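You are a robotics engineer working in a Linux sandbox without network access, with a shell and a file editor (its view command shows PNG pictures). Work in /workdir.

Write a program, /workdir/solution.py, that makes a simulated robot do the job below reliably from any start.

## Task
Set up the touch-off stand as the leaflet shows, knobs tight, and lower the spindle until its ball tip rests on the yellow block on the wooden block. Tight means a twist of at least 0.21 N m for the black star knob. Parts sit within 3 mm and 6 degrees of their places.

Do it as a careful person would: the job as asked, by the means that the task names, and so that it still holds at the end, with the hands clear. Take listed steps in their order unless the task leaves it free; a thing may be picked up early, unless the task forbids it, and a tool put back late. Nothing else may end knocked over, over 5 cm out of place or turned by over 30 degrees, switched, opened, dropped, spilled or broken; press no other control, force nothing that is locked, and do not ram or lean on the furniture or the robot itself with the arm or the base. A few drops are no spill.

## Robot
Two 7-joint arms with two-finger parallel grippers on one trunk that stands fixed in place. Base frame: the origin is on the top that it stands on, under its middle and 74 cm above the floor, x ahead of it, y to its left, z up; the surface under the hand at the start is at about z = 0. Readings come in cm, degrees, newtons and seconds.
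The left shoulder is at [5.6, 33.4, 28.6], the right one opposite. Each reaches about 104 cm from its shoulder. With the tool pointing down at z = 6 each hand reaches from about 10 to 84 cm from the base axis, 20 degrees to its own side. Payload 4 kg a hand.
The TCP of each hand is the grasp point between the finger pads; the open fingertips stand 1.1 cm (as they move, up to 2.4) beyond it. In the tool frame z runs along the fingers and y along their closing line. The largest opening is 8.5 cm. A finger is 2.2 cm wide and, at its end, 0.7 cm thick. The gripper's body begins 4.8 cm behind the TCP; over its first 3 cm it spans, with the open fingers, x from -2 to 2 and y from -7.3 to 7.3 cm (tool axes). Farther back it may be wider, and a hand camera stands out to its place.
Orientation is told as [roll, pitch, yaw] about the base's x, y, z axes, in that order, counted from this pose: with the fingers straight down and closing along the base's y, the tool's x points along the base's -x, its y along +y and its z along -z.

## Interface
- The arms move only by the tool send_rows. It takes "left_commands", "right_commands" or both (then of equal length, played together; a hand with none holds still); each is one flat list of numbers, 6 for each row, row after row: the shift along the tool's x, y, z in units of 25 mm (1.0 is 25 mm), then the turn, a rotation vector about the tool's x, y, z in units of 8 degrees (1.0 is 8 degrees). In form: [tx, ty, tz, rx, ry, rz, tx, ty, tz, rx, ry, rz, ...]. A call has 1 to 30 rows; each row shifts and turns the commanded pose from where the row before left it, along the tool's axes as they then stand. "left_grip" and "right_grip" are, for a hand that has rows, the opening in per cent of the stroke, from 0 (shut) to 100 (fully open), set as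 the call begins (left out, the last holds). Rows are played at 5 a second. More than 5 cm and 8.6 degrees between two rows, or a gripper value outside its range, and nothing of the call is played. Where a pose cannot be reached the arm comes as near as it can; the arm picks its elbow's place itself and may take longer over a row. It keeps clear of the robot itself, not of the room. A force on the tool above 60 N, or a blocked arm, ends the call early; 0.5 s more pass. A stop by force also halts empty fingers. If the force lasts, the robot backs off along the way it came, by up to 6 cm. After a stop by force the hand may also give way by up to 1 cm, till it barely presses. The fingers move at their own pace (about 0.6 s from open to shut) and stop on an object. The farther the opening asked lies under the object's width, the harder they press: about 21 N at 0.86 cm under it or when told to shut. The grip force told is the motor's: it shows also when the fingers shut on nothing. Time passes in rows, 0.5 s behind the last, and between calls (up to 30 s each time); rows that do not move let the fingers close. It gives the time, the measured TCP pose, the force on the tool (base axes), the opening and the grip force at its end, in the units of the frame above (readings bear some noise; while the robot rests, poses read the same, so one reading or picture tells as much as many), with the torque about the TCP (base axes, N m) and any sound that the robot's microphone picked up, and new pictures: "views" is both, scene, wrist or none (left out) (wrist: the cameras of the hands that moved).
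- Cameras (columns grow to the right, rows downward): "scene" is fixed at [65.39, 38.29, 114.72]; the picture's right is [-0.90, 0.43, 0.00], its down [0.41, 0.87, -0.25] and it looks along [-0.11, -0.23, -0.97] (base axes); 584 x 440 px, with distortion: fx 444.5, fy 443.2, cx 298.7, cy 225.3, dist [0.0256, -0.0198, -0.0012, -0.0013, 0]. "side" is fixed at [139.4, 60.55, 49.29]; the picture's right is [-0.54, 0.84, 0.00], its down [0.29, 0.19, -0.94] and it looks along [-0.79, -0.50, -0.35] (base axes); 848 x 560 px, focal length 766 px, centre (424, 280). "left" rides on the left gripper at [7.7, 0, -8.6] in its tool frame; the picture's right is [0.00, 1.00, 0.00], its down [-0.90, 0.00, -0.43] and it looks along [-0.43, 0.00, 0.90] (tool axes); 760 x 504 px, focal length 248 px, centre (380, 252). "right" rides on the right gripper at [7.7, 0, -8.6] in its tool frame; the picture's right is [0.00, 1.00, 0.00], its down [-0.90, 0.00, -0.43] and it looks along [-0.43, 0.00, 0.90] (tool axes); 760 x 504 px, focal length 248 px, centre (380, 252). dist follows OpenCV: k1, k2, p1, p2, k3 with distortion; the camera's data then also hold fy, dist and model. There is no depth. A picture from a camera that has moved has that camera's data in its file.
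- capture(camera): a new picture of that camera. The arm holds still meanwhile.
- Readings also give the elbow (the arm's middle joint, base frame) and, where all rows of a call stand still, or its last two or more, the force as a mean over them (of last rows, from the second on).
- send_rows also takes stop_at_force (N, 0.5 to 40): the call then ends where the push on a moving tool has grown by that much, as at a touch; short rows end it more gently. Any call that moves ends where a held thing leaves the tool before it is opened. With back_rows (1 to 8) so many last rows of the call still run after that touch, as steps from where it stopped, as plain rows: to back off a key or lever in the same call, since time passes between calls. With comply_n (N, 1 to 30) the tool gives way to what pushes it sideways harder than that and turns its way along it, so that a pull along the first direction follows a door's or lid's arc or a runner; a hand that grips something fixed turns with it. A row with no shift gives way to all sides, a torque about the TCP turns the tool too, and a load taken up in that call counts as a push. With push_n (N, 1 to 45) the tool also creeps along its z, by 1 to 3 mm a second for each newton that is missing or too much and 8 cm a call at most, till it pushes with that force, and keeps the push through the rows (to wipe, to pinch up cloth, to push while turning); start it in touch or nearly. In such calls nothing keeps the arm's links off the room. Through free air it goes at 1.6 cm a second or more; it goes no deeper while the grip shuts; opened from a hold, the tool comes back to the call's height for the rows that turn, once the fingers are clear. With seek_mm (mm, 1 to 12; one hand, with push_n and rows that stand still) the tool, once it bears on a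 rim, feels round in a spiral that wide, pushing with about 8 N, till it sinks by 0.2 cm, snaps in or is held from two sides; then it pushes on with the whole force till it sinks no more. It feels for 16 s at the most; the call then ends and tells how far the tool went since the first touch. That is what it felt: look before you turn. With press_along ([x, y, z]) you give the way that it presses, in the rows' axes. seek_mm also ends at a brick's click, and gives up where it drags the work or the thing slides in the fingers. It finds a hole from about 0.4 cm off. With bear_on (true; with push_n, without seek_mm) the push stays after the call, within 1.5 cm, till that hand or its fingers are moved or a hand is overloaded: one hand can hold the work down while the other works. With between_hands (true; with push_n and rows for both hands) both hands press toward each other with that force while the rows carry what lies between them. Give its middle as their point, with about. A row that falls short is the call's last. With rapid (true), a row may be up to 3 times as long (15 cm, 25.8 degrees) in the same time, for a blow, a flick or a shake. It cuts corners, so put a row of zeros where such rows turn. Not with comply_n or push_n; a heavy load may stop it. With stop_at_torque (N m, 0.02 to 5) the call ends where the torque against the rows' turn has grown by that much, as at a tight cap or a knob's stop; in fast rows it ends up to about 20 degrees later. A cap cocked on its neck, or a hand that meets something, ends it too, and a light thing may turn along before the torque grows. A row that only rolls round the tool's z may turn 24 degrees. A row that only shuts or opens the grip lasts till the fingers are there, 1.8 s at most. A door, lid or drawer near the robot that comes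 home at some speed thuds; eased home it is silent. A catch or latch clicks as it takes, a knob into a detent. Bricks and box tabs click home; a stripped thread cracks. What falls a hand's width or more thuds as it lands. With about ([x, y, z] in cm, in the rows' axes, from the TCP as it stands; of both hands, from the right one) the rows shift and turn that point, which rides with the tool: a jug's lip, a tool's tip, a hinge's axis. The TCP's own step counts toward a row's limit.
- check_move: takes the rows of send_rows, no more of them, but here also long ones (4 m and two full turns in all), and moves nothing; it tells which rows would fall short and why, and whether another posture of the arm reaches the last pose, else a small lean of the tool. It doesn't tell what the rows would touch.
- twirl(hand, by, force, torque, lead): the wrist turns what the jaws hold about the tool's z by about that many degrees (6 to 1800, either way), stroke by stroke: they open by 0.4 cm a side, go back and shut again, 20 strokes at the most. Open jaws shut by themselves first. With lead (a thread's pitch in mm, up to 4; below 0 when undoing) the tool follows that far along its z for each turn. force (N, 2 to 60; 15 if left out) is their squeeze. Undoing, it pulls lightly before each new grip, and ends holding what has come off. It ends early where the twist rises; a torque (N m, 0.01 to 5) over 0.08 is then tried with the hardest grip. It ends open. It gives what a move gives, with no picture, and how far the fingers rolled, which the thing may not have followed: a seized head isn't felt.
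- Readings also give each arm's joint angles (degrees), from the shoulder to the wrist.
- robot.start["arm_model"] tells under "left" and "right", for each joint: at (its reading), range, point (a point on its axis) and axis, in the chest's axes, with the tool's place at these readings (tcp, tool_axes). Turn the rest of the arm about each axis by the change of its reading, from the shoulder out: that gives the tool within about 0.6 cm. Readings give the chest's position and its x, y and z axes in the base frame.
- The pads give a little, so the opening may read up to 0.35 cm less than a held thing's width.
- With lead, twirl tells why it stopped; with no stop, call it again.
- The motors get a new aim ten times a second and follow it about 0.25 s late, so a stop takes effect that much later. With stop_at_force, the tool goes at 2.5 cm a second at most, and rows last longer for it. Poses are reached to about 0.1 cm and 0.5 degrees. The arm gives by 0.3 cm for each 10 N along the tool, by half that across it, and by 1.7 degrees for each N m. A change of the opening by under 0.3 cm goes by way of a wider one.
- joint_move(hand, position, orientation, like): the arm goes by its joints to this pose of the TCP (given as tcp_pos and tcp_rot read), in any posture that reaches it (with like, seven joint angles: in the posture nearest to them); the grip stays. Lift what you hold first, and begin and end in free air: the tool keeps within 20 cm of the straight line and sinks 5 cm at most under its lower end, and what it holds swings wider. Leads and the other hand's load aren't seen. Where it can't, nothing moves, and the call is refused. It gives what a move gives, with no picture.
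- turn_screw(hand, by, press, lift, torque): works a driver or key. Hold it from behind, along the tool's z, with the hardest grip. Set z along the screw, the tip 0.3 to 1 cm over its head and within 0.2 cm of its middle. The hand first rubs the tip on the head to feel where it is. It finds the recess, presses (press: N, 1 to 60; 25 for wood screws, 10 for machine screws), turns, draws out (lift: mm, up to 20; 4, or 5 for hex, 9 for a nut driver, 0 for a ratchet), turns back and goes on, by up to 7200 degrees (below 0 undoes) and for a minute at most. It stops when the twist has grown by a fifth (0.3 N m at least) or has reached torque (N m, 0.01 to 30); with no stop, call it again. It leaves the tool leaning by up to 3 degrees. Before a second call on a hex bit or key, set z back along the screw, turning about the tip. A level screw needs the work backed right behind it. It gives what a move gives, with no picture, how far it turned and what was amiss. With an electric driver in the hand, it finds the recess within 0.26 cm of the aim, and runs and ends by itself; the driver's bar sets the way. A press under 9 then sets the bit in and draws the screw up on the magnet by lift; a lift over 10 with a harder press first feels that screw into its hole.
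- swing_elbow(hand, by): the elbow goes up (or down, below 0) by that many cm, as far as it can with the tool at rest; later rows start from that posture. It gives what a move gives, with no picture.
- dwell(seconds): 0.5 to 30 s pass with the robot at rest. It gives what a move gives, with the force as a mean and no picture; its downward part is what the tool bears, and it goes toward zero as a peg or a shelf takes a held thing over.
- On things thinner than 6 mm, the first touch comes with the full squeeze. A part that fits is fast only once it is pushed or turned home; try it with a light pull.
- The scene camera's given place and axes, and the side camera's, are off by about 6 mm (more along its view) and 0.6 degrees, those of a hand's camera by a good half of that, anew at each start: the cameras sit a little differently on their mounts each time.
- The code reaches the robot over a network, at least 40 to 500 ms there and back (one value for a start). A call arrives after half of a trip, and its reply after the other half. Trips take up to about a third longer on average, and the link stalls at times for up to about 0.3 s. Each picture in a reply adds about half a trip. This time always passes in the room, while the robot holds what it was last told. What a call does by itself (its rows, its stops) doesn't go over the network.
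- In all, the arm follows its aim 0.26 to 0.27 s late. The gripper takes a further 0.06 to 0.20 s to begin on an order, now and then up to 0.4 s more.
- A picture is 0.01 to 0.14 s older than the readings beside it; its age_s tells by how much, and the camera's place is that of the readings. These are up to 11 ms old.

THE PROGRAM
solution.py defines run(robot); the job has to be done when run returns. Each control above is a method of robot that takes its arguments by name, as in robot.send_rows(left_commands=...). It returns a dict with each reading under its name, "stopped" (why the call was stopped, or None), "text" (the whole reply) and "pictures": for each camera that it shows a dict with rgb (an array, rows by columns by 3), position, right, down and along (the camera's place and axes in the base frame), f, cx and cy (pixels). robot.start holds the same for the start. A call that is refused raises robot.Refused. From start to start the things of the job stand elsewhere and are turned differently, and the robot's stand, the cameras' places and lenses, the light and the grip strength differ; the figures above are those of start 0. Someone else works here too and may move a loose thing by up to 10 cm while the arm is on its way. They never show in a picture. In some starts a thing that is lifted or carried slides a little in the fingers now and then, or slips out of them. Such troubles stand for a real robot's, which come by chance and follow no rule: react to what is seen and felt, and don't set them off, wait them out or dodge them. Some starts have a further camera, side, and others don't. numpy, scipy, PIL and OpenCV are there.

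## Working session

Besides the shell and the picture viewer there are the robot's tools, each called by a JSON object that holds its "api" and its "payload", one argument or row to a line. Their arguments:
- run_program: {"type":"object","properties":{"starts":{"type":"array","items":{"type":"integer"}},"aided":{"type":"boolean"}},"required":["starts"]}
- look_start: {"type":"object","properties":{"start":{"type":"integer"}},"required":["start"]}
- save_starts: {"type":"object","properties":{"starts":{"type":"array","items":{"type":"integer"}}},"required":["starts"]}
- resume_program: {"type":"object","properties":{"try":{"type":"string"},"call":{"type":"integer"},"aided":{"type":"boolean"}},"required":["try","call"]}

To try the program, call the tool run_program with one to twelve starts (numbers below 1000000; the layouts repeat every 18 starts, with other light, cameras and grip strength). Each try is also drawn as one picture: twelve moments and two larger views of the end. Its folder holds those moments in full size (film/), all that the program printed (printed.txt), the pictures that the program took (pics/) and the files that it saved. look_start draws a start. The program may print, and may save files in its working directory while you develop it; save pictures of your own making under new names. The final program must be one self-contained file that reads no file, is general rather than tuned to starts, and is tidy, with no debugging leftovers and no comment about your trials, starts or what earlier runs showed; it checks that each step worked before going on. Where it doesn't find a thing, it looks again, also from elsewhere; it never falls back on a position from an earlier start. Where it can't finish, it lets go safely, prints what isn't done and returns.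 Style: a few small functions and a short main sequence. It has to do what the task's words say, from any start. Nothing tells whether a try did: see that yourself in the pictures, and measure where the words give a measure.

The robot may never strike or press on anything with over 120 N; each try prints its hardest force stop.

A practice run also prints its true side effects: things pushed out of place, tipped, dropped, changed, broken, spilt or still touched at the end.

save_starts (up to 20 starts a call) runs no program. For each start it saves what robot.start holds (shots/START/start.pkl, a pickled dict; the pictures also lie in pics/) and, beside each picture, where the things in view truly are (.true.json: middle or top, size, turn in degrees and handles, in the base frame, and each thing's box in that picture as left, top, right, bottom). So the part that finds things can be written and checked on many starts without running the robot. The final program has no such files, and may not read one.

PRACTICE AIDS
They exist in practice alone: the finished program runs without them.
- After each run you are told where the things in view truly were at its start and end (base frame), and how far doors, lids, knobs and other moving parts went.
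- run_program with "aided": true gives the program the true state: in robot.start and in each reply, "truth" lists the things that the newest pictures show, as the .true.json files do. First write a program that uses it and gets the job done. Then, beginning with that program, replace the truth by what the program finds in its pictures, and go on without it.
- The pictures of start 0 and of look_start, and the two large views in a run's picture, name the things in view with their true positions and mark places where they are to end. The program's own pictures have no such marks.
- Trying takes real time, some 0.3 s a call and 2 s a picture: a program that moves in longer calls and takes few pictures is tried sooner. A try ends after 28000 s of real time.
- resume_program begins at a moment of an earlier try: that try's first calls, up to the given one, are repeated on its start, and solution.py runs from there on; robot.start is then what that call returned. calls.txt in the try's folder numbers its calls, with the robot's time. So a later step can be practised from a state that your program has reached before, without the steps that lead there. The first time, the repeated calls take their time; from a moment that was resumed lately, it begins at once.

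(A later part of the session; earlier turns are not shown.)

```bash
cd /workdir; wc -l src/*; cat build.sh; cat src/a_geom.py src/d_arm.py src/e_room.py
```

```text
  194 src/a_geom.py
  114 src/b_models.py
  174 src/c_view.py
  170 src/d_arm.py
  195 src/e_room.py
  176 src/f_plan.py
  134 src/g_move.py
  319 src/h_work.py
 1476 total
#!/bin/bash
# build.sh [dev]
cd /workdir
python3 - "$1" <<'P'
import glob,sys
s="\n\n\n".join(open(f).read().strip("\n") for f in sorted(glob.glob("src/[a-z]_*.py")))+"\n"
if sys.argv[1]: s+=open("tmp/tail.py").read().replace("#CHAOS",open("tmp/chaos.py").read() if sys.argv[1]=="chaos" else "")
open("solution.py","w").write(s); compile(s,"s","exec"); print(s.count("\n"),"lines")
P
"""Set up the touch-off stand as its leaflet shows.

Every thing has a model that is matched to the pictures by colour and then by its edges. Grips and arm postures are
chosen against these models. Lengths are in cm and angles in degrees; a pose is a 4 x 4 matrix in the base frame.
"""
import itertools
import warnings
from contextlib import contextmanager, suppress
from dataclasses import dataclass, field, replace
from operator import itemgetter

import cv2
import numpy as np
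from numpy.linalg import inv, norm
from scipy.sparse.csgraph import dijkstra
from scipy.spatial.transform import Rotation

BOTH = (-1, 1)
RANDOM = np.random.default_rng(0)


class Trouble(Exception):
    """A step did not go as planned."""


class Slip(Trouble):
    """A part left the fingers."""


class Refusal(Trouble):
    """The robot would not make a move."""


# ---------------------------------------------------------------- poses and shapes


def shift(x=0.0, y=0.0, z=0.0):
    """Translations; the arguments may be arrays."""
    offset = np.stack(np.broadcast_arrays(x, y, z), -1)
    pose = np.tile(np.eye(4), offset.shape[:-1] + (1, 1))
    pose[..., :3, 3] = offset
    return pose


def turn(axis, angle):
    """Rotations about 'x', 'y' or 'z'; the angle may be an array."""
    angle = np.radians(angle)
    i, j = {"x": (1, 2), "y": (2, 0), "z": (0, 1)}[axis]
    pose = np.tile(np.eye(4), np.shape(angle) + (1, 1))
    pose[..., i, i] = pose[..., j, j] = np.cos(angle)
    pose[..., j, i], pose[..., i, j] = np.sin(angle), -np.sin(angle)
    return pose


def motion(step):
    """The poses of steps, each a shift and a rotation vector."""
    pose = shift(*step[..., :3].T)
    pose[..., :3, :3] = Rotation.from_rotvec(step[..., 3:], degrees=True).as_matrix()
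    return pose


def step_of(pose):
    return np.concatenate([pose[..., :3, 3], Rotation.from_matrix(pose[..., :3, :3]).as_rotvec(degrees=True)], -1)


def halfway(first, second):
    return first @ motion(step_of(inv(first) @ second) / 2)


def apply(pose, points):
    return points @ np.swapaxes(pose[..., :3, :3], -1, -2) + pose[..., None, :3, 3]


def unit(v):
    return v / np.maximum(norm(v, axis=-1, keepdims=True), 1e-9)


def tilt(z):
    """How far a unit vector with this upward part leans from straight up."""
    return np.degrees(np.arccos(np.clip(z, -1, 1)))


def grid(*ranges):
    return np.stack(np.meshgrid(*ranges, indexing="ij"), -1).reshape(-1, len(ranges)).astype(float)


def slab(colour, z0, z1, a, b=None, r=None, x=0.0, y=0.0):
    """An upright prism with half sizes a, b and corner radius r; with a alone, a cylinder."""
    return colour, (x, y, z0, z1, a, a if b is None else b, a if r is None else r)


def outline(a, b, r, spacing):
    """Evenly spaced points and outward normals round a rounded rectangle."""
    angle = np.radians(np.r_[np.arange(0.01, 360, 4.999), 360.01])
    normal = np.c_[np.cos(angle), np.sin(angle)]
    point = np.sign(normal) * [a - r, b - r] + r * normal
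    run = np.r_[0, np.cumsum(norm(np.diff(point, axis=0), axis=1))]
    at = np.linspace(0, run[-1], max(8, int(run[-1] / spacing)), endpoint=False)
    point = np.c_[np.interp(at, run, point[:, 0]), np.interp(at, run, point[:, 1])]
    return point, unit(point - np.clip(point, [r - a, r - b], [a - r, b - r]))


class Shape:
    """A solid made of prisms, painted in their order. A 'hole' is cut out.

    A 'mirror' prism has edges but no set colour, and an 'any' prism has neither."""

    def __init__(self, *slabs):
        self.colours = np.array([colour for colour, _ in slabs])
        self.prisms = np.array([sizes for _, sizes in slabs], np.float32)
        self.hollow, self.painted = self.colours == "hole", ~np.isin(self.colours, ("hole", "any"))
        x, y, z0, z1, a, b, _ = self.prisms[~self.hollow].T
        self.low, self.high = np.min([x - a, y - b, z0], 1), np.max([x + a, y + b, z1], 1)
        self.middle, self.radius = (self.low + self.high) / 2, norm(self.high - self.low) / 2
        self.spacing = 0.1 + self.radius / 60
        ends = [np.vstack([self.rim(prism, z) for z in prism[2:4]]) for prism in self.prisms]
        self.hulls = [rims[:, :3] for rims, hollow in zip(ends, self.hollow) if not hollow]
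        self.points = np.vstack(self.hulls)
        self.rims = np.vstack([rims[self.visible(rims, colour)] for rims, colour in zip(ends, self.colours)])

    def visible(self, rims, colour):
        """Which rim points make an edge: those on the surface that have no prism of their colour beside them."""
        beside = self.distances(rims[:, :3] + 0.03 * np.cross(rims[:, 3:], [0, 0, 1]))[:, self.colours == colour]
        return (abs(self.distance(rims[:, :3])) < 0.006) & (beside.min(1) > 0.002) & (colour != "any")

    def distances(self, points):
        """Signed distance of points from each prism."""
        x, y, z0, z1, a, b, r = self.prisms.T
        px, py, pz = np.moveaxis(points.astype(np.float32), -1, 0)[..., None]
        dx, dy, dz = abs(px - x) - (a - r), abs(py - y) - (b - r), np.maximum(z0 - pz, pz - z1)
        side = np.sqrt(np.maximum(dx, 0) ** 2 + np.maximum(dy, 0) ** 2) + np.minimum(np.maximum(dx, dy), 0) - r
        return np.sqrt(np.maximum(side, 0) ** 2 + np.maximum(dz, 0) ** 2) + np.minimum(np.maximum(side, dz), 0)

    def distance(self, points):
        each = self.distances(points)
        return np.maximum(each[..., ~self.hollow].min(-1), -each[..., self.hollow].min(-1, initial=1e3))

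    def boxes(self, points, margin):
        """Whether points lie within a margin of the shape's box."""
        return (abs(points - self.middle) < self.high - self.middle + margin).all(-1)

    def rim(self, prism, z):
        """Points and tangents round a prism's end, or round a hole's mouth."""
        x, y, _, _, a, b, r = prism
        z = np.clip(z, self.low[2], self.high[2])
        point, normal = outline(a, b, r, self.spacing)
        return np.c_[point + [x, y], np.full(len(point), z), -normal[:, 1], normal[:, 0], np.zeros(len(point))]

    def edges(self, eye):
        """Points and tangents of the rims and side contours that can be seen from the eye."""
        rows = [self.rims]
        for (x, y, z0, z1, a, b, r), side in itertools.product(self.prisms[self.painted], BOTH):
            corner = np.zeros(2)
            for _ in range(2):
                ray = eye[:2] - [x, y] - corner
                angle = np.arctan2(ray[1], ray[0]) + side * np.arccos(min(1, r / norm(ray)))
                normal = np.array([np.cos(angle), np.sin(angle)])
                corner = np.sign(normal) * [a - r, b - r]
            heights = np.arange(z0 + self.spacing / 2, z1, self.spacing)
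            rows.append(np.reshape([(*(corner + r * normal + [x, y]), z, 0, 0, 1) for z in heights], (-1, 6)))
        rows = np.vstack(rows)
        sight = rows[:, None, :3] + unit(eye - rows[:, None, :3]) * np.geomspace(0.1, self.radius, 16)[:, None]
        return rows[self.distance(sight).min(1) > -0.012]

    def cast(self, eyes, count):
        """Rays from each eye at and around the shape: a point on each, and its colour ('around' for a near miss)."""
        pad = 0.5 + self.radius / 12
        spread = np.arange(count)[:, None] * [0.8192, 0.6710, 0.5497] % 1
        aims = self.low - pad + spread * (self.high - self.low + 2 * pad)
        rays = unit(aims - eyes[:, None])
        points = aims - rays * (((aims - self.middle) * rays).sum(-1, keepdims=True) + self.radius)
        nearest = np.inf
        for _ in range(20):
            gap = np.clip(self.distance(points), 0, self.radius)
            points, nearest = points + rays * gap[..., None], np.minimum(nearest, gap)
        touched = (self.distances(points) < 0.06) & ~self.hollow
        colours = self.colours[len(self.colours) - 1 - touched[..., ::-1].argmax(-1)]
< truncated lines 235-345 >
...postures."""
        return np.concatenate([carried(end, LINK_BALLS) for end in self.chain(joints)[:2]], -2)

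    def solids(self, joints):
        return list(zip(ARM_SHAPES, (shift(*self.shoulder), *self.chain(joints))))

    def parked(self):
        """A posture high up and close to the arm's base."""
        return np.array([-12 * np.sign(self.shoulder[1]), -10, 0, 55, 0, 108, np.clip(self.joints[6], -150, 150)])

    def postures(self, poses):
        """For each tool pose and each swivel of the elbow the joint angles, or NaN where out of reach."""
        wrist = (poses[..., :3, 3] - HAND * poses[..., :3, 2] - self.shoulder)[..., None, :]
        span = norm(wrist, axis=-1)
        bend = tilt((span ** 2 - UPPER_ARM ** 2 - FOREARM ** 2) / (2 * UPPER_ARM * FOREARM))
        lift = tilt((span ** 2 + UPPER_ARM ** 2 - FOREARM ** 2) / (2 * UPPER_ARM * span))
        upper = (turn("z", np.degrees(np.arctan2(wrist[..., 1], wrist[..., 0]))) @ turn("y", tilt(wrist[..., 2] / span))
                 @ turn("z", SWIVELS) @ turn("y", -lift))
        first = swing(upper)
        last = swing(np.swapaxes(upper @ turn("y", bend), -1, -2) @ (poses @ turn("z", 180))[..., None, :, :])
        first, last = np.where(abs(first[0, ..., 2:]) < 90, *first), np.where(abs(last[0, ..., :1]) < 90, *last)
        joints = np.concatenate([first, np.broadcast_to(bend[..., None], first.shape[:-1] + (1,)), last], -1)
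        return np.where((abs(joints) < LIMITS).all(-1, keepdims=True) & (bend[..., None] > 14), joints, np.nan)

    def balls(self):
        """The balls of the whole arm as it stands."""
        column = [(*self.shoulder[:2], z, 6, 0) for z in np.arange(3, 42, 5)]
        hand = carried(self.pose, hand_balls(self.opening, self.opening))
        return np.vstack([column, self.links(self.joints), hand])

    def hold(self, part, grip, pose):
        """Note that a part is held, at this pose as far as the pads leave it free to lie so."""
        slide = step_of(inv(pose @ grip.pose) @ self.pose) * [1, 0, 1, 0, 1, 0]
        self.part, self.grip = part, replace(grip, pose=grip.pose @ motion(slide))
        part.pose = self.pose @ inv(self.grip.pose)

    def call(self, control, **arguments):
        """Use a control. Returns whether it was stopped."""
        try:
            self.reply = getattr(self.robot, control)(**arguments)
        except self.robot.Refused as refusal:
            raise Refusal(f"the {self.side} arm could not move: {refusal}") from refusal
        if self.part and ("left the tool" in (self.reply["stopped"] or "") or self.opening < 1):
            part, self.part = self.part, None
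            part.lose()
            raise Slip(f"the {part.name} left the fingers")
        if self.part:
            self.part.pose = self.pose @ inv(self.grip.pose)
        return bool(self.reply["stopped"])

    def rows(self, rows, **options):
        flat = np.ravel(np.divide(rows, [2.5, 2.5, 2.5, 8, 8, 8])).tolist()
        return self.call("send_rows", **{f"{self.side}_commands": flat}, **options)

    def fingers(self, opening):
        self.rows(np.zeros((1, 6)), **{f"{self.side}_grip": min(100.0, float(opening) / STROKE * 100)})

    def slide(self, goal, pace=2.0, **options):
        """Go straight to a pose, by so many cm a row. Returns whether the hand was stopped on its way."""
        step = step_of(inv(self.pose) @ goal)
        count = int(np.clip(max(norm(step[:3]) / pace, norm(step[3:]) / 4) + 1, 2, 30))
        poses = motion(np.linspace(0, 1, count + 1)[:, None] * step)
        if self.rows(step_of(inv(poses[:-1]) @ poses[1:]), **options):
            return True
        if norm(self.pose[:3, 3] - goal[:3, 3]) > 1:
            raise Trouble(f"the {self.side} arm fell short")
        return False

    def swing_to(self, joints):
        tool = self.chain(joints)[2]
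        with warnings.catch_warnings(action="ignore"):
            angles = Rotation.from_matrix((tool @ DOWN)[:3, :3]).as_euler("xyz", degrees=True)
        if self.call("joint_move", hand=self.side, position=tool[:3, 3].tolist(), orientation=angles.tolist(),
                     like=(joints * self.signs).tolist()):
            raise Trouble(f"the {self.side} arm met something on its way")


# ---------------------------------------------------------------- the room: what is where

FLAT = np.array([0.3, 0.3, 0, 0, 0, 3])  # slack of a thing that lies on a level
ASKEW = np.array([0.5, 0.5, 0.5, 8, 8, 8])  # and of one that may lean on something
FAINT, LIKELY, SURE = 0.38, 0.5, 0.66  # merits of a sighting
MERIT = itemgetter(0)


class Room:
    """The robot and all that is known about the things around it."""

    def __init__(self, robot):
        self.robot, self.arms = robot, [Arm(robot, "left"), Arm(robot, "right")]
        self.cameras = [camera for camera in ("left", "right", "scene", "side") if camera in robot.start["pictures"]]
        self.stand = Thing("stand", STAND, "plate", resting(STAND, UPRIGHT))
        self.leaflet = Thing("leaflet", LEAFLET, "white", (shift(z=13.47) @ turn("x", 60))[None])
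        self.parts = parts_in_order()
        self.table = np.array([[-12, -75, 0.0], [112, 75, 0]])  # two corners
        self.wall = []

    def solids(self, *without):
        things = [thing for thing in (self.stand, self.leaflet, *self.parts) if thing.pose is not None]
        holder = [(HOLDER, self.stand.pose @ shift(21.55, -3.55))] if self.stand in things else []
        return [(thing.shape, thing.pose) for thing in things if thing not in without] + holder + POLE

    def loose(self, *without):
        return [part for part in self.parts if part.pose is not None and not part.seated and part not in without]

    def other(self, arm):
        return self.arms[arm is self.arms[0]]

    def obstacles(self, arm, *without):
        """What an arm has to keep clear of while the other one is parked."""
        other = self.other(arm)
        return self.solids(arm.part, *without) + arm.solids(arm.joints)[:1] + other.solids(other.parked())

    def clearance(self, balls, solids, limit=3.0):
        """The gap of each ball, less its margin, to the table, the wall and the solids."""
        centres, size = balls[..., :3].astype(np.float32), balls[..., 3] + balls[..., 4]
        gap = np.minimum(centres[..., 2] - size, limit)
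        for shape, pose in solids + self.wall:
            local = apply(inv(pose).astype(np.float32), centres)
            near = shape.boxes(local, (size + gap)[..., None].clip(0))
            gap[near] = np.minimum(gap[near], shape.distance(local[near]) - size[near])
        return gap

    def space(self, points, *without):
        """How far points are from the things, the wall and the arms' bases."""
        solids = self.solids(*without) + self.wall + [arm.solids(arm.joints)[0] for arm in self.arms]
        return np.min([shape.distance(apply(inv(pose), points)) for shape, pose in solids], 0)

    def hidden(self, eyes, point):
        """How far the line of sight from each eye to a point runs through things that do not lie at the point."""
        line = np.linspace(eyes, np.broadcast_to(point, eyes.shape), 24)[:-1]
        return sum((shape.distance(apply(inv(pose), line)) < 0.6).sum(0) for shape, pose in self.solids()
                   if not shape.boxes(apply(inv(pose), point[None]), 0)[0] or shape is STAND)

    def view(self, camera, picture=None, depth=np.inf):
        """A new picture or the given one, with the robot left out as far as it is nearer than the depth."""
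        picture = picture or self.robot.capture(camera=camera)["pictures"][camera]
        pose = next((arm.pose @ arm.mount for arm in self.arms if arm.side == camera), camera_pose(picture))
        balls = np.vstack([arm.balls() for arm in self.arms])[:, :4]
        return View(picture, pose, balls[norm(balls[:, :3] - pose[:3, 3], axis=1) < depth])

    def mask(self, view, thing, level):
        """The pixels over the table that show neither the robot nor another known thing that rises above the level."""
        beyond = np.ones_like(view.clear)
        view.cover(beyond, grid(*np.linspace(*self.table, 30).T[:2], [0]))
        mask = view.clear * (1 - beyond)
        for shape, pose in self.solids(thing):
            for hull in shape.hulls:
                points = apply(pose, hull)
                if points[:, 2].max() > level + 0.002:
                    view.cover(mask, points)
        return mask

    def levels(self, thing):
        """Opposite corners of each level that the thing could lie on."""
        levels = [self.table]
        wood, yellow, bridge = self.parts[:3]
        for base, bare in ((self.stand, True), (wood, wood.seated and not yellow.seated), (bridge, bridge.seated)):
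            if bare and thing.holds:
                top = apply(base.pose, base.shape.hulls[1 if base is wood else 0])
                levels.append(np.array([[*top[:, :2].min(0), top[:, 2].max()], top.max(0)]))
        return levels


def over(point, low, high):
    """Whether a point lies over the level with these corners."""
    return ((point > low - 0.3) & (point < high + 0.3))[:2].all()


def refine(pattern, pose, slack, axes=np.eye(4)):
    """Fit a pose to the edges in the pattern's view. Returns its merit, by edges and colours, and the pose."""
    pose, _, share = fit(pattern.shape, pose, [pattern.view], slack, axes)
    return (share + pattern.scores(pose[None, None], 900)[0, 0]) / 2, pose


def sightings(room, thing, view):
    """Merit and pose of the likeliest sightings of a thing in a view."""
    for low, high in room.levels(thing):
        pattern = Pattern(thing.shape, view, room.mask(view, thing, low[2]))
        raised = [0, 0, thing.middle(thing.rests[0])[2] * (thing is not room.stand)]
        spots = pattern.spots(thing.colours, low + raised, high, 1 if low[2] else 3)
        found = [(score - thing.doubt(pose), pose) for score, pose in pattern.search(thing.rests, spots, low[2])]
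        for score, pose in sorted(found, key=MERIT)[-2:]:
            if score > 0.3 and over(thing.middle(pose), low, high):
                merit, pose = refine(pattern, pose, FLAT)
                yield merit - thing.doubt(pose), pose


def find(room, things, views, least=LIKELY):
    """Search the views for those things whose places are not known. Of two at one spot, the better sighting wins."""
    def claim(least):
        for merit, thing, pose in sorted(found, key=MERIT, reverse=True):
            if merit > least and thing.pose is None and not any(other.covers(thing.middle(pose)) for other in things):
                thing.pose = pose

    found = []
    for view, thing in itertools.product(views, sorted(things, key=lambda thing: thing.shape is KNOB)):
        if thing.pose is None:
            found += [(merit, thing, pose) for merit, pose in sightings(room, thing, view)]
            claim(SURE + 0.04)
    claim(least)


def recognise(room, part, view, thorough):
    """Merit and pose of a part about where it should be in a close view, and how much of that place shows."""
    points = apply(part.pose, part.shape.points)
    level = max([0] + [low[2] for low, high in room.levels(part)
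                       if low[2] < points[:, 2].min() + 0.6 and over(part.middle(), low, high)])
    pattern = Pattern(part.shape, view, room.mask(view, part, level))
    shown = pattern.mask[view.pixels(points)].mean()
    found = [refine(pattern, part.pose, FLAT) if shown > 0.3 else (0, part.pose)]
    if shown > 0.3 and (thorough or found[0][0] < SURE):
        spots = [part.middle()[:2], *pattern.spots(part.colours, part.middle() - [4, 4, 0], part.middle() + 4, 1)]
        starts = sorted(pattern.search(part.rests, spots, level), key=MERIT)[-4:]
        found += [refine(pattern, pose, FLAT) for _, pose in starts]
    merit, pose = max(found, key=lambda each: each[0] - part.doubt(each[1]))
    if thorough and part.shape is KNOB:
        merit, pose = max([(merit, pose)] + [refine(pattern, pose @ spin, FLAT) for spin in part.alike()[1:4]], key=MERIT)
    if thorough and shown > 0.3 and merit < SURE + 0.1:
        better, askew = refine(pattern, pattern.settle(pose, ASKEW)[1], ASKEW)
        if better > merit + 0.08 and apply(askew, part.shape.points)[:, 2].min() > level - 0.25:
            merit, pose = better, askew
    return merit, pose, shown


def study(room, part, view):
    """Bring up to date what is known of a part and its neighbours; the part should be about where it was."""
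    place, merit = part.middle(), 0
    for each in [other for other in room.loose(part) if norm(other.middle() - place) < 22] + [part]:
        merit, pose, shown = recognise(room, each, view, each is part)
        if merit > LIKELY:
            each.pose = pose
        elif shown > 0.85 or each is part:
            each.lose()
    find(room, room.parts, [view])
    if part.pose is None:
        part.missed.append(place)
    if merit <= LIKELY:
        raise Trouble(f"the {part.name} is not where it seemed to be")


def find_leaflet(room, views):
    """The leaflet stands somewhere behind the stand; all views vote on where."""
    places = np.vstack([[0, 28], grid(range(-22, 23, 2), range(16, 43, 2))])
    poses = room.stand.pose @ shift(*places.T) @ turn("z", range(-40, 41, 5))[:, None] @ room.leaflet.rests
    patterns = [Pattern(LEAFLET, view, room.mask(view, room.leaflet, 0)) for view in views]
    guess = poses.reshape(-1, 4, 4)[sum(pattern.scores(poses, 500) for pattern in patterns).argmax()]
    found = [refine(pattern, pattern.settle(guess, FLAT * 2)[1], FLAT) for pattern in patterns]
    room.leaflet.pose = max([(FAINT, None), *found], key=MERIT)[1]


def measure_leaflet(room, views):
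    """Fit the leaflet to its edges in all of the views at once, from several guesses."""
    guesses = LEAFLET.moved(room.leaflet.pose, np.eye(4), RANDOM.normal(size=(14, 6)) * [1.5, 1.5, 0, 0, 0, 3])
    found = [fit(LEAFLET, guess, views, FLAT * 5, reach=2.5)[::-2] for guess in guesses]
    room.leaflet.pose = max([(LIKELY, room.leaflet.pose), *found], key=MERIT)[1]


def measure_table(room, views):
    """Find the table's edges by its colour. The wall stands along the edge behind the stand."""
    def corners(views):
        spots = grid(range(-14, 125), range(-80, 80), [0])
        green = np.any([(view.likeness["table"] * view.clear)[view.pixels(spots)] > 0.7 for view in views], 0)
        green = cv2.morphologyEx(green.reshape(139, 160).astype(np.uint8), cv2.MORPH_OPEN, np.ones((5, 5)))
        return np.quantile(np.vstack([spots[green.ravel() > 0], [0, 0, 0]]), [0.003, 0.997], axis=0)

    room.table, behind = corners(views), np.round(room.stand.pose[:3, 1])
    edge = max(*corners(views[:2]) @ behind, *room.table @ behind - 3, *(arm.shoulder @ behind + 9 for arm in room.arms))
    facing = turn("z", np.degrees(np.arctan2(behind[1], behind[0])))
    room.wall = [(Shape(slab("any", 0, 200, 10, 200, 1)), facing @ shift(edge + 10.5))]
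```

```bash
cd /workdir; cat src/f_plan.py src/g_move.py
```

```text
# ---------------------------------------------------------------- planning

HOVER = 8  # how far over its work the hand stops to look
PADS = ((0, 1.2, 0), (0, 0.85, 0.15), (0, 0.5, 0.5), (-0.6, 0.5, 1.5), (0.6, 0.5, 1.5))  # contact across, up a pad; cost


@dataclass
class Targets:
    """Poses that a part may be set down in, each with a cost."""
    part: Thing
    poses: np.ndarray
    costs: np.ndarray
    lean: float = 70
    rise: float = HOVER


def slant(up, lean):
    """The cost of a tool's attitude, from the upward parts of its axes."""
    angle = tilt(-up[..., 2])
    return np.where(angle <= lean, (angle / 35) ** 2 + (up[..., 1] / 0.25) ** 2, np.inf)


def crowding(gaps):
    """The cost of the gaps that balls leave on their way (steps, cases, balls)."""
    gaps = gaps.min(0)
    return np.where(gaps.min(1) > 0, 0.05 * np.exp(-gaps.clip(0) / 0.7).sum(1), np.inf)


def assess(room, arm, poses, balls, solids, rise):
    """For tool poses that are approached from straight above: their costs, and the postures at the height of rise."""
    column = shift(z=np.linspace(0, rise, int(rise / 2) + 1))[:, None] @ poses
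    joints = arm.postures(column[[0, -1]])
    costs = np.where(np.isnan(joints).any((0, 3)), np.inf, abs(SWIVELS) / 40)
    live = np.isfinite(costs).any(1)
    costs[live] += crowding(room.clearance(carried(column[:, live], balls), solids))[:, None]
    live = np.isfinite(costs)
    low, high = joints[:, live]
    slack = np.c_[LIMITS - abs(low), low[:, 3] - 14, abs(low[:, 5])]
    gaps, behind = room.clearance(arm.links(joints[:, live]), solids), (12 - arm.chain(high)[1][:, 0, 3]).clip(0)
    costs[live] += (10 * crowding(gaps) + np.exp(-slack / 8).sum(1) + abs(high - arm.joints).max(1) / 200 + behind / 3
                    + (high[:, 4] / 80) ** 2 + 9 * sum(abs(high - bad)[:, :6].max(1) < 20 for bad in arm.shunned))
    return costs.min(1), joints[1, np.arange(len(poses)), costs.argmin(1)]


def cheapest(room, arm, targets, grips, costs, balls):
    """Try pairs of a target and a grip, the likeliest first. Returns cost, target's and grip's index and posture."""
    guess = targets.costs[:, None] + costs + slant(np.einsum("ti,gij->tgj", targets.poses[:, 2], grips)[..., :3], targets.lean)
    order, stride = np.argsort(guess, None)[:np.isfinite(guess).sum()], 1.0
    solids = room.obstacles(arm, targets.part)
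    while len(order):
        t, g = np.unravel_index(order[:int(400 * stride):int(stride)], guess.shape)
        extra, joints = assess(room, arm, targets.poses[t] @ grips[g], balls, solids, targets.rise)
        best = (guess[t, g] + extra).argmin()
        if np.isfinite(extra[best]):
            return guess[t[best], g[best]] + extra[best], t[best], g[best], joints[best]
        order, stride = order[int(400 * stride):], stride * 1.4
    return np.inf, None, None, None


def seat(room, arm, part, spare=0):
    poses = room.stand.pose @ shift(z=part.fall) @ part.seat @ part.alike()
    return Targets(part, poses, np.zeros(len(poses)), part.lean + spare, max(HOVER, POST_TOP + 6.5 - part.seat[2, 3]))


def grips_at(part, frame, width):
    """Tool poses in the part's frame from which the pads can shut on one of its holds, and their costs."""
    flip, angle, pad = grid((0, 180), np.arange(0, 360, 7.5), range(len(PADS))).T
    across, depth, costs = np.array(PADS)[pad.astype(int)].T
    grips = frame @ turn("z", flip) @ turn("y", angle) @ shift(across, 0, depth - fingertip(width))
    pads = grid(np.linspace(-1.1, 1.1, 9), np.multiply(BOTH, width / 2 + 0.3), fingertip(width) - np.arange(0, 3.7, 0.25))
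    shuts = part.shape.distance(apply(grips, pads)).min(1) > 0.12
    return grips[shuts], costs[shuts]


def can_seat(room, arm, part):
    frame, width, _ = part.holds[0]
    balls = hand_balls(width, width + 1)
    return cheapest(room, arm, seat(room, arm, part), *grips_at(part, frame, width), balls)[0] < np.inf


def spot_costs(room, arm, part, spots):
    """How ill spots on the table suit a part: it needs room there, and to be in easy reach of an arm that can seat it."""
    seater = arm if can_seat(room, arm, part) else room.other(arm)
    now, later = (abs(norm((spots - each.shoulder)[:, :2], axis=1) - 52) for each in (arm, seater))
    beside, above = (room.space(spots + [0, 0, z], part) for z in (2, 16))
    edge = np.minimum(spots - room.table[0], room.table[1] - spots)[:, :2].min(1)
    return ((later / 14) ** 2 + (now - 20).clip(0) / 4 + (10 + part.shape.radius - beside).clip(0) / 3
            + (22 - above).clip(0) / 4 + ((22 - edge).clip(0) / 5) ** 2
            + 9 * sum(norm(spots - at, axis=1) < 6 for at in part.missed))


def free_places(room, arm, part):
    """Ways to lay a part on one of a few clear spots, as handily turned as may be."""
    spots = grid(*[np.arange(low + 9, high - 9, 3) for low, high in room.table.T[:2]], [0])
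    spots = spots[room.space(spots + [0, 0, 1], part) > part.shape.radius + 3]
    costs, chosen = spot_costs(room, arm, part, spots) + norm(spots - part.middle(), axis=1) / 40, []
    for index in np.argsort(costs)[:150]:
        if len(chosen) < 6 and all(norm(spots[index] - spots[k]) > 9 for k in chosen):
            chosen.append(index)
    at, yaw, rest, alike = grid(chosen, range(0, 360, 30), range(len(part.rests)), range(part.symmetry)).astype(int).T
    poses = shift(*spots[at].T) @ turn("z", yaw) @ part.rests[rest] @ part.alike()[alike]
    return Targets(part, poses, costs[at] + 12 * rest)


def choose_grip(room, part, aim, spare):
    """The best way to take a part so that it can go to one of the targets of aim: arm, grip and posture, or None."""
    best, aims = (np.inf, None), [(arm, aim(room, arm, part)) for arm in room.arms]
    for (frame, width, base), (arm, targets) in itertools.product(part.holds, aims):
        if base >= best[0]:
            break
        grip, (grips, costs) = Grip(None, width, min(STROKE, width + spare)), grips_at(part, frame, width)
        poses = part.pose @ part.alike()[:, None] @ grips
        picks, joints = slant(poses[..., 2, :3], 70), np.zeros(poses.shape[:2] + (7,))
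        usable = tilt(-targets.poses[:, 2] @ grips[:, :, 2].T).min(0, initial=180) <= targets.lean
        picks[(picks > 8) | ~usable] = np.inf
        live = np.isfinite(picks)
        extra, joints[live] = assess(room, arm, poses[live], grip.balls(), room.obstacles(arm), HOVER)
        shut = carried(poses[None, live], hand_balls(width, width))
        picks[live] += extra + crowding(room.clearance(shut, room.obstacles(arm, part))) / 4
        costs = costs + picks.min(0) + base + 9 * (not arm.calibrated)
        cost, _, g, _ = cheapest(room, arm, targets, grips, costs, grip.balls())
        if cost < best[0]:
            best = cost, (arm, replace(grip, pose=grips[g]), joints[picks[:, g].argmin(), g])
    return best[1]


def passable(arm, gap_of, start, end):
    """Whether the arm can swing straight from one posture to another."""
    joints = np.linspace(start, end, int(abs(end - start).max() / 1.5) + 3)
    path, gaps = arm.chain(joints)[2][:, :3, 3], gap_of(joints)
    run = np.r_[0, np.cumsum(norm(np.diff(path[:, :2], axis=0), axis=1))] / 4
    along = unit(path[-1] - path[0])
    aside = path - path[0] - ((path - path[0]) @ along).clip(0, norm(path[-1] - path[0]))[:, None] * along
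    return ((gaps > np.minimum(np.minimum(gaps[0] + run, gaps[-1] + run[-1] - run), 2) - 0.3).all()
            and norm(aside, axis=1).max() < 18 and path[:, 2].min() > min(path[0, 2], path[-1, 2]) - 4)


def route(room, arm, goal, barred):
    """Postures that lead the arm and its load to the goal, well clear of all things and by no barred swing."""
    balls, other = hand_balls(arm.opening, arm.opening), room.other(arm)
    if arm.part:
        balls = np.vstack([balls, carried(inv(arm.grip.pose), arm.part.shape.balls())])
    solids = room.solids(arm.part) + arm.solids(arm.joints)[:1] + other.solids(other.joints)

    def gap_of(joints):
        every = np.concatenate([carried(arm.chain(joints)[2], balls), arm.links(joints) - [0, 0, 0, 0, 1]], 1)
        return np.minimum(room.clearance(every, solids).min(1), every[:, :len(balls), 2].min(1) - 5)

    ends = np.array([arm.joints, goal])
    tools, steps = arm.chain(ends)[2], shift(z=np.array([5, 10, 16, 24]))[:, None]
    withdrawn = arm.postures(np.array([steps @ tools, tools @ inv(steps)])).reshape(-1, 7)
    between = ends[0] + RANDOM.random((300, 1)) * (ends[1] - ends[0]) - RANDOM.random((300, 1)) * [0, 35, 0, 0, 0, 0, 0]
    nodes = np.vstack([withdrawn, *ends + RANDOM.normal(0, 9, (30, 2, 7)),
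                       between + RANDOM.normal(0, 22, (300, 7)) * RANDOM.random((300, 1))])
    nodes = nodes[(abs(nodes) < LIMITS).all(1) & (nodes[:, 3] > 14)]
    nodes = np.vstack([ends, nodes[gap_of(nodes) > 2][:180]])
    change = abs(nodes[:, None] - nodes)
    times, cleared = change.max(2) + change.sum(2) / 10 + 30, set()
    for start, end in barred:
        times[np.ix_(abs(nodes - start).max(1) < 5, abs(nodes - end).max(1) < 5)] = np.inf
    for _ in range(500):
        came_from, way = dijkstra(times, indices=0, return_predecessors=True)[1], [1]
        while way[0] > 0:
            way.insert(0, came_from[way[0]])
        if way[0] < 0:
            break
        for hop in set(itertools.pairwise(way)) - cleared:
            if not passable(arm, gap_of, *nodes[list(hop)]):
                times[hop] = np.inf
                break
            cleared.add(hop)
        else:
            return nodes[way[1:]]
    return []


# ---------------------------------------------------------------- moving about and looking


def swing_arm(room, arm, goal):
    """Take an arm to a posture, by another way if the robot refuses one."""
    barred = []
    while len(barred) < 3 and len(way := route(room, arm, goal, barred)):
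        try:
            for posture in way:
                arm.swing_to(posture)
            return
        except Refusal:
            barred.append((arm.joints, posture))
    arm.shunned.append(goal)
    raise Trouble(f"the {arm.side} arm finds no way")


def park(room, arm):
    if norm((arm.pose - arm.chain(arm.parked())[2])[:3, 3]) > 5:
        swing_arm(room, arm, arm.parked())


def travel(room, arm, goal):
    park(room, room.other(arm))
    swing_arm(room, arm, goal)


@contextmanager
def dip(arm, opening):
    """However the work under the hand ends, the hand comes straight back up, open unless a part comes up with it."""
    def rise():
        return not arm.slide(shift(z=height - arm.pose[2, 3]) @ arm.pose, stop_at_force=15)

    height = arm.pose[2, 3]
    try:
        yield
    finally:
        if not (arm.part and rise()):
            arm.part = None
            arm.fingers(opening)
            rise()


def descend(arm, goal, stages, force):
    """Go down to a pose by stages (height over it, cm a row). Returns whether the hand met something."""
    return any(arm.slide(shift(z=height) @ goal, pace, stop_at_force=force) for height, pace in stages)


def look(room, arms, point, height, yaws=range(0, 360, 30)):
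    """A view of a point from about that far above it, by whichever of the arms gets there best."""
    x, y, yaw = grid((0, -7, 7), (0, -7, 7), yaws).T
    targets = Targets(None, shift(*point) @ shift(x, y) @ turn("z", yaw), np.hypot(x, y) / 7 + RANDOM.random(len(x)), rise=0)
    angle, farther = grid(range(120, 241, 15), (0, 10)).T
    tools = turn("y", angle) @ shift(z=-height - farther)
    costs = room.hidden((targets.poses[:, None] @ tools @ arms[0].mount)[..., :3, 3], point) + farther / 2
    plans = [(*cheapest(room, arm, targets, tools, costs, hand_balls(STROKE, STROKE)), arm) for arm in arms]
    cost, _, _, joints, arm = min(plans, key=itemgetter(0))
    if cost == np.inf:
        raise Trouble("a place is out of sight")
    travel(room, arm, joints)
    arm.fingers(STROKE)
    return room.view(arm.side)


def inspect(room, part):
    """Look at a part closely; it counts as lost if that cannot be done."""
    try:
        view = look(room, room.arms, part.middle(), 14)
    except Trouble:
        part.dismiss()
        raise
    study(room, part, view)


def fit_mount(stand, views):
    """The stand's pose and a change of the camera's mount that suit the views; the first and last face each other."""
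    first, last = (Pattern(STAND, view, view.clear).settle(stand, FLAT * 2)[1] for view in (views[0], views[-1]))
    stand = halfway(first, last)
    given, change = views[0].pose, inv(views[0].pose) @ stand @ inv(first) @ views[0].pose
    for reach in (0.8, 0.4):
        for view in views:
            view.pose = view.pose @ change
        stand, change, share = fit(STAND, stand, views, FLAT * 2, mount_slack=[0.3] * 3 + [0.5] * 3, reach=reach)
    if share < 0.65:
        raise Trouble("the pictures do not show the stand clearly")
    return stand, inv(given) @ views[0].pose @ change


def calibrate(room, arm):
    """Measure the stand and the mount of a hand's camera together, from three looks. Returns these views."""
    x, y, _ = room.stand.pose[:3, 3] - arm.shoulder
    yaws = np.degrees(np.arctan2(y, x)) + 180 - np.copysign(90, arm.joints[6]) * np.array([1, 0, -1])
    points = apply(room.stand.pose, grid((-9, 0, 9), [0], [0]))
    views = [look(room, [arm], point, 22, (yaw - 10, yaw, yaw + 10)) for point, yaw in zip(points, yaws)]
    stand, change = fit_mount(room.stand.pose, views)
    room.stand.pose = halfway(stand, room.stand.pose) if room.other(arm).calibrated else stand
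    arm.mount, arm.calibrated = arm.mount @ change, True
    return views


def find_stand(room, pictures):
    """Find stand, leaflet and table in new pictures, or in the given ones. Returns the views."""
    views = [room.view(camera, pictures.get(camera)) for camera in room.cameras]
    find(room, [room.stand], views)
    if room.stand.pose is not None:
        patterns = [Pattern(STAND, view, view.clear) for view in views]
        room.stand.pose = max(room.stand.pose @ room.stand.alike(),
                              key=lambda pose: sum(pattern.settle(pose, FLAT * 2)[0] for pattern in patterns))
        find_leaflet(room, views)
    if room.leaflet.pose is None:
        for arm in room.arms:
            arm.slide(shift(z=7) @ arm.pose, stop_at_force=8)
        raise Trouble("the stand and its leaflet are not in sight")
    measure_table(room, views)
    return views


def search(room, part):
    """Look for a part from more and more places, first around where it was lost."""
    spots = grid(*[np.linspace(low + 12, high - 12, int((high - low) / 28) + 1) for low, high in room.table.T[:2]], [0])
    first = room.stand.middle() if part.last is None else part.last
    views = [room.view(camera) for camera in room.cameras]
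    find(room, room.parts, views, SURE)
    for spot in [first, *sorted(spots, key=lambda spot: norm(spot - first))]:
        if part.pose is None:
            with suppress(Trouble):
                views.append(look(room, room.arms, spot * [1, 1, 0], 24))
                find(room, room.parts, views[::-1] if spot is first else views[-1:])
    if part.pose is None:
        for other in room.loose():
            other.lose()
        find(room, room.parts, views, FAINT)
        part.searches += 1
        raise Trouble(f"the {part.name} is hard to find")
```

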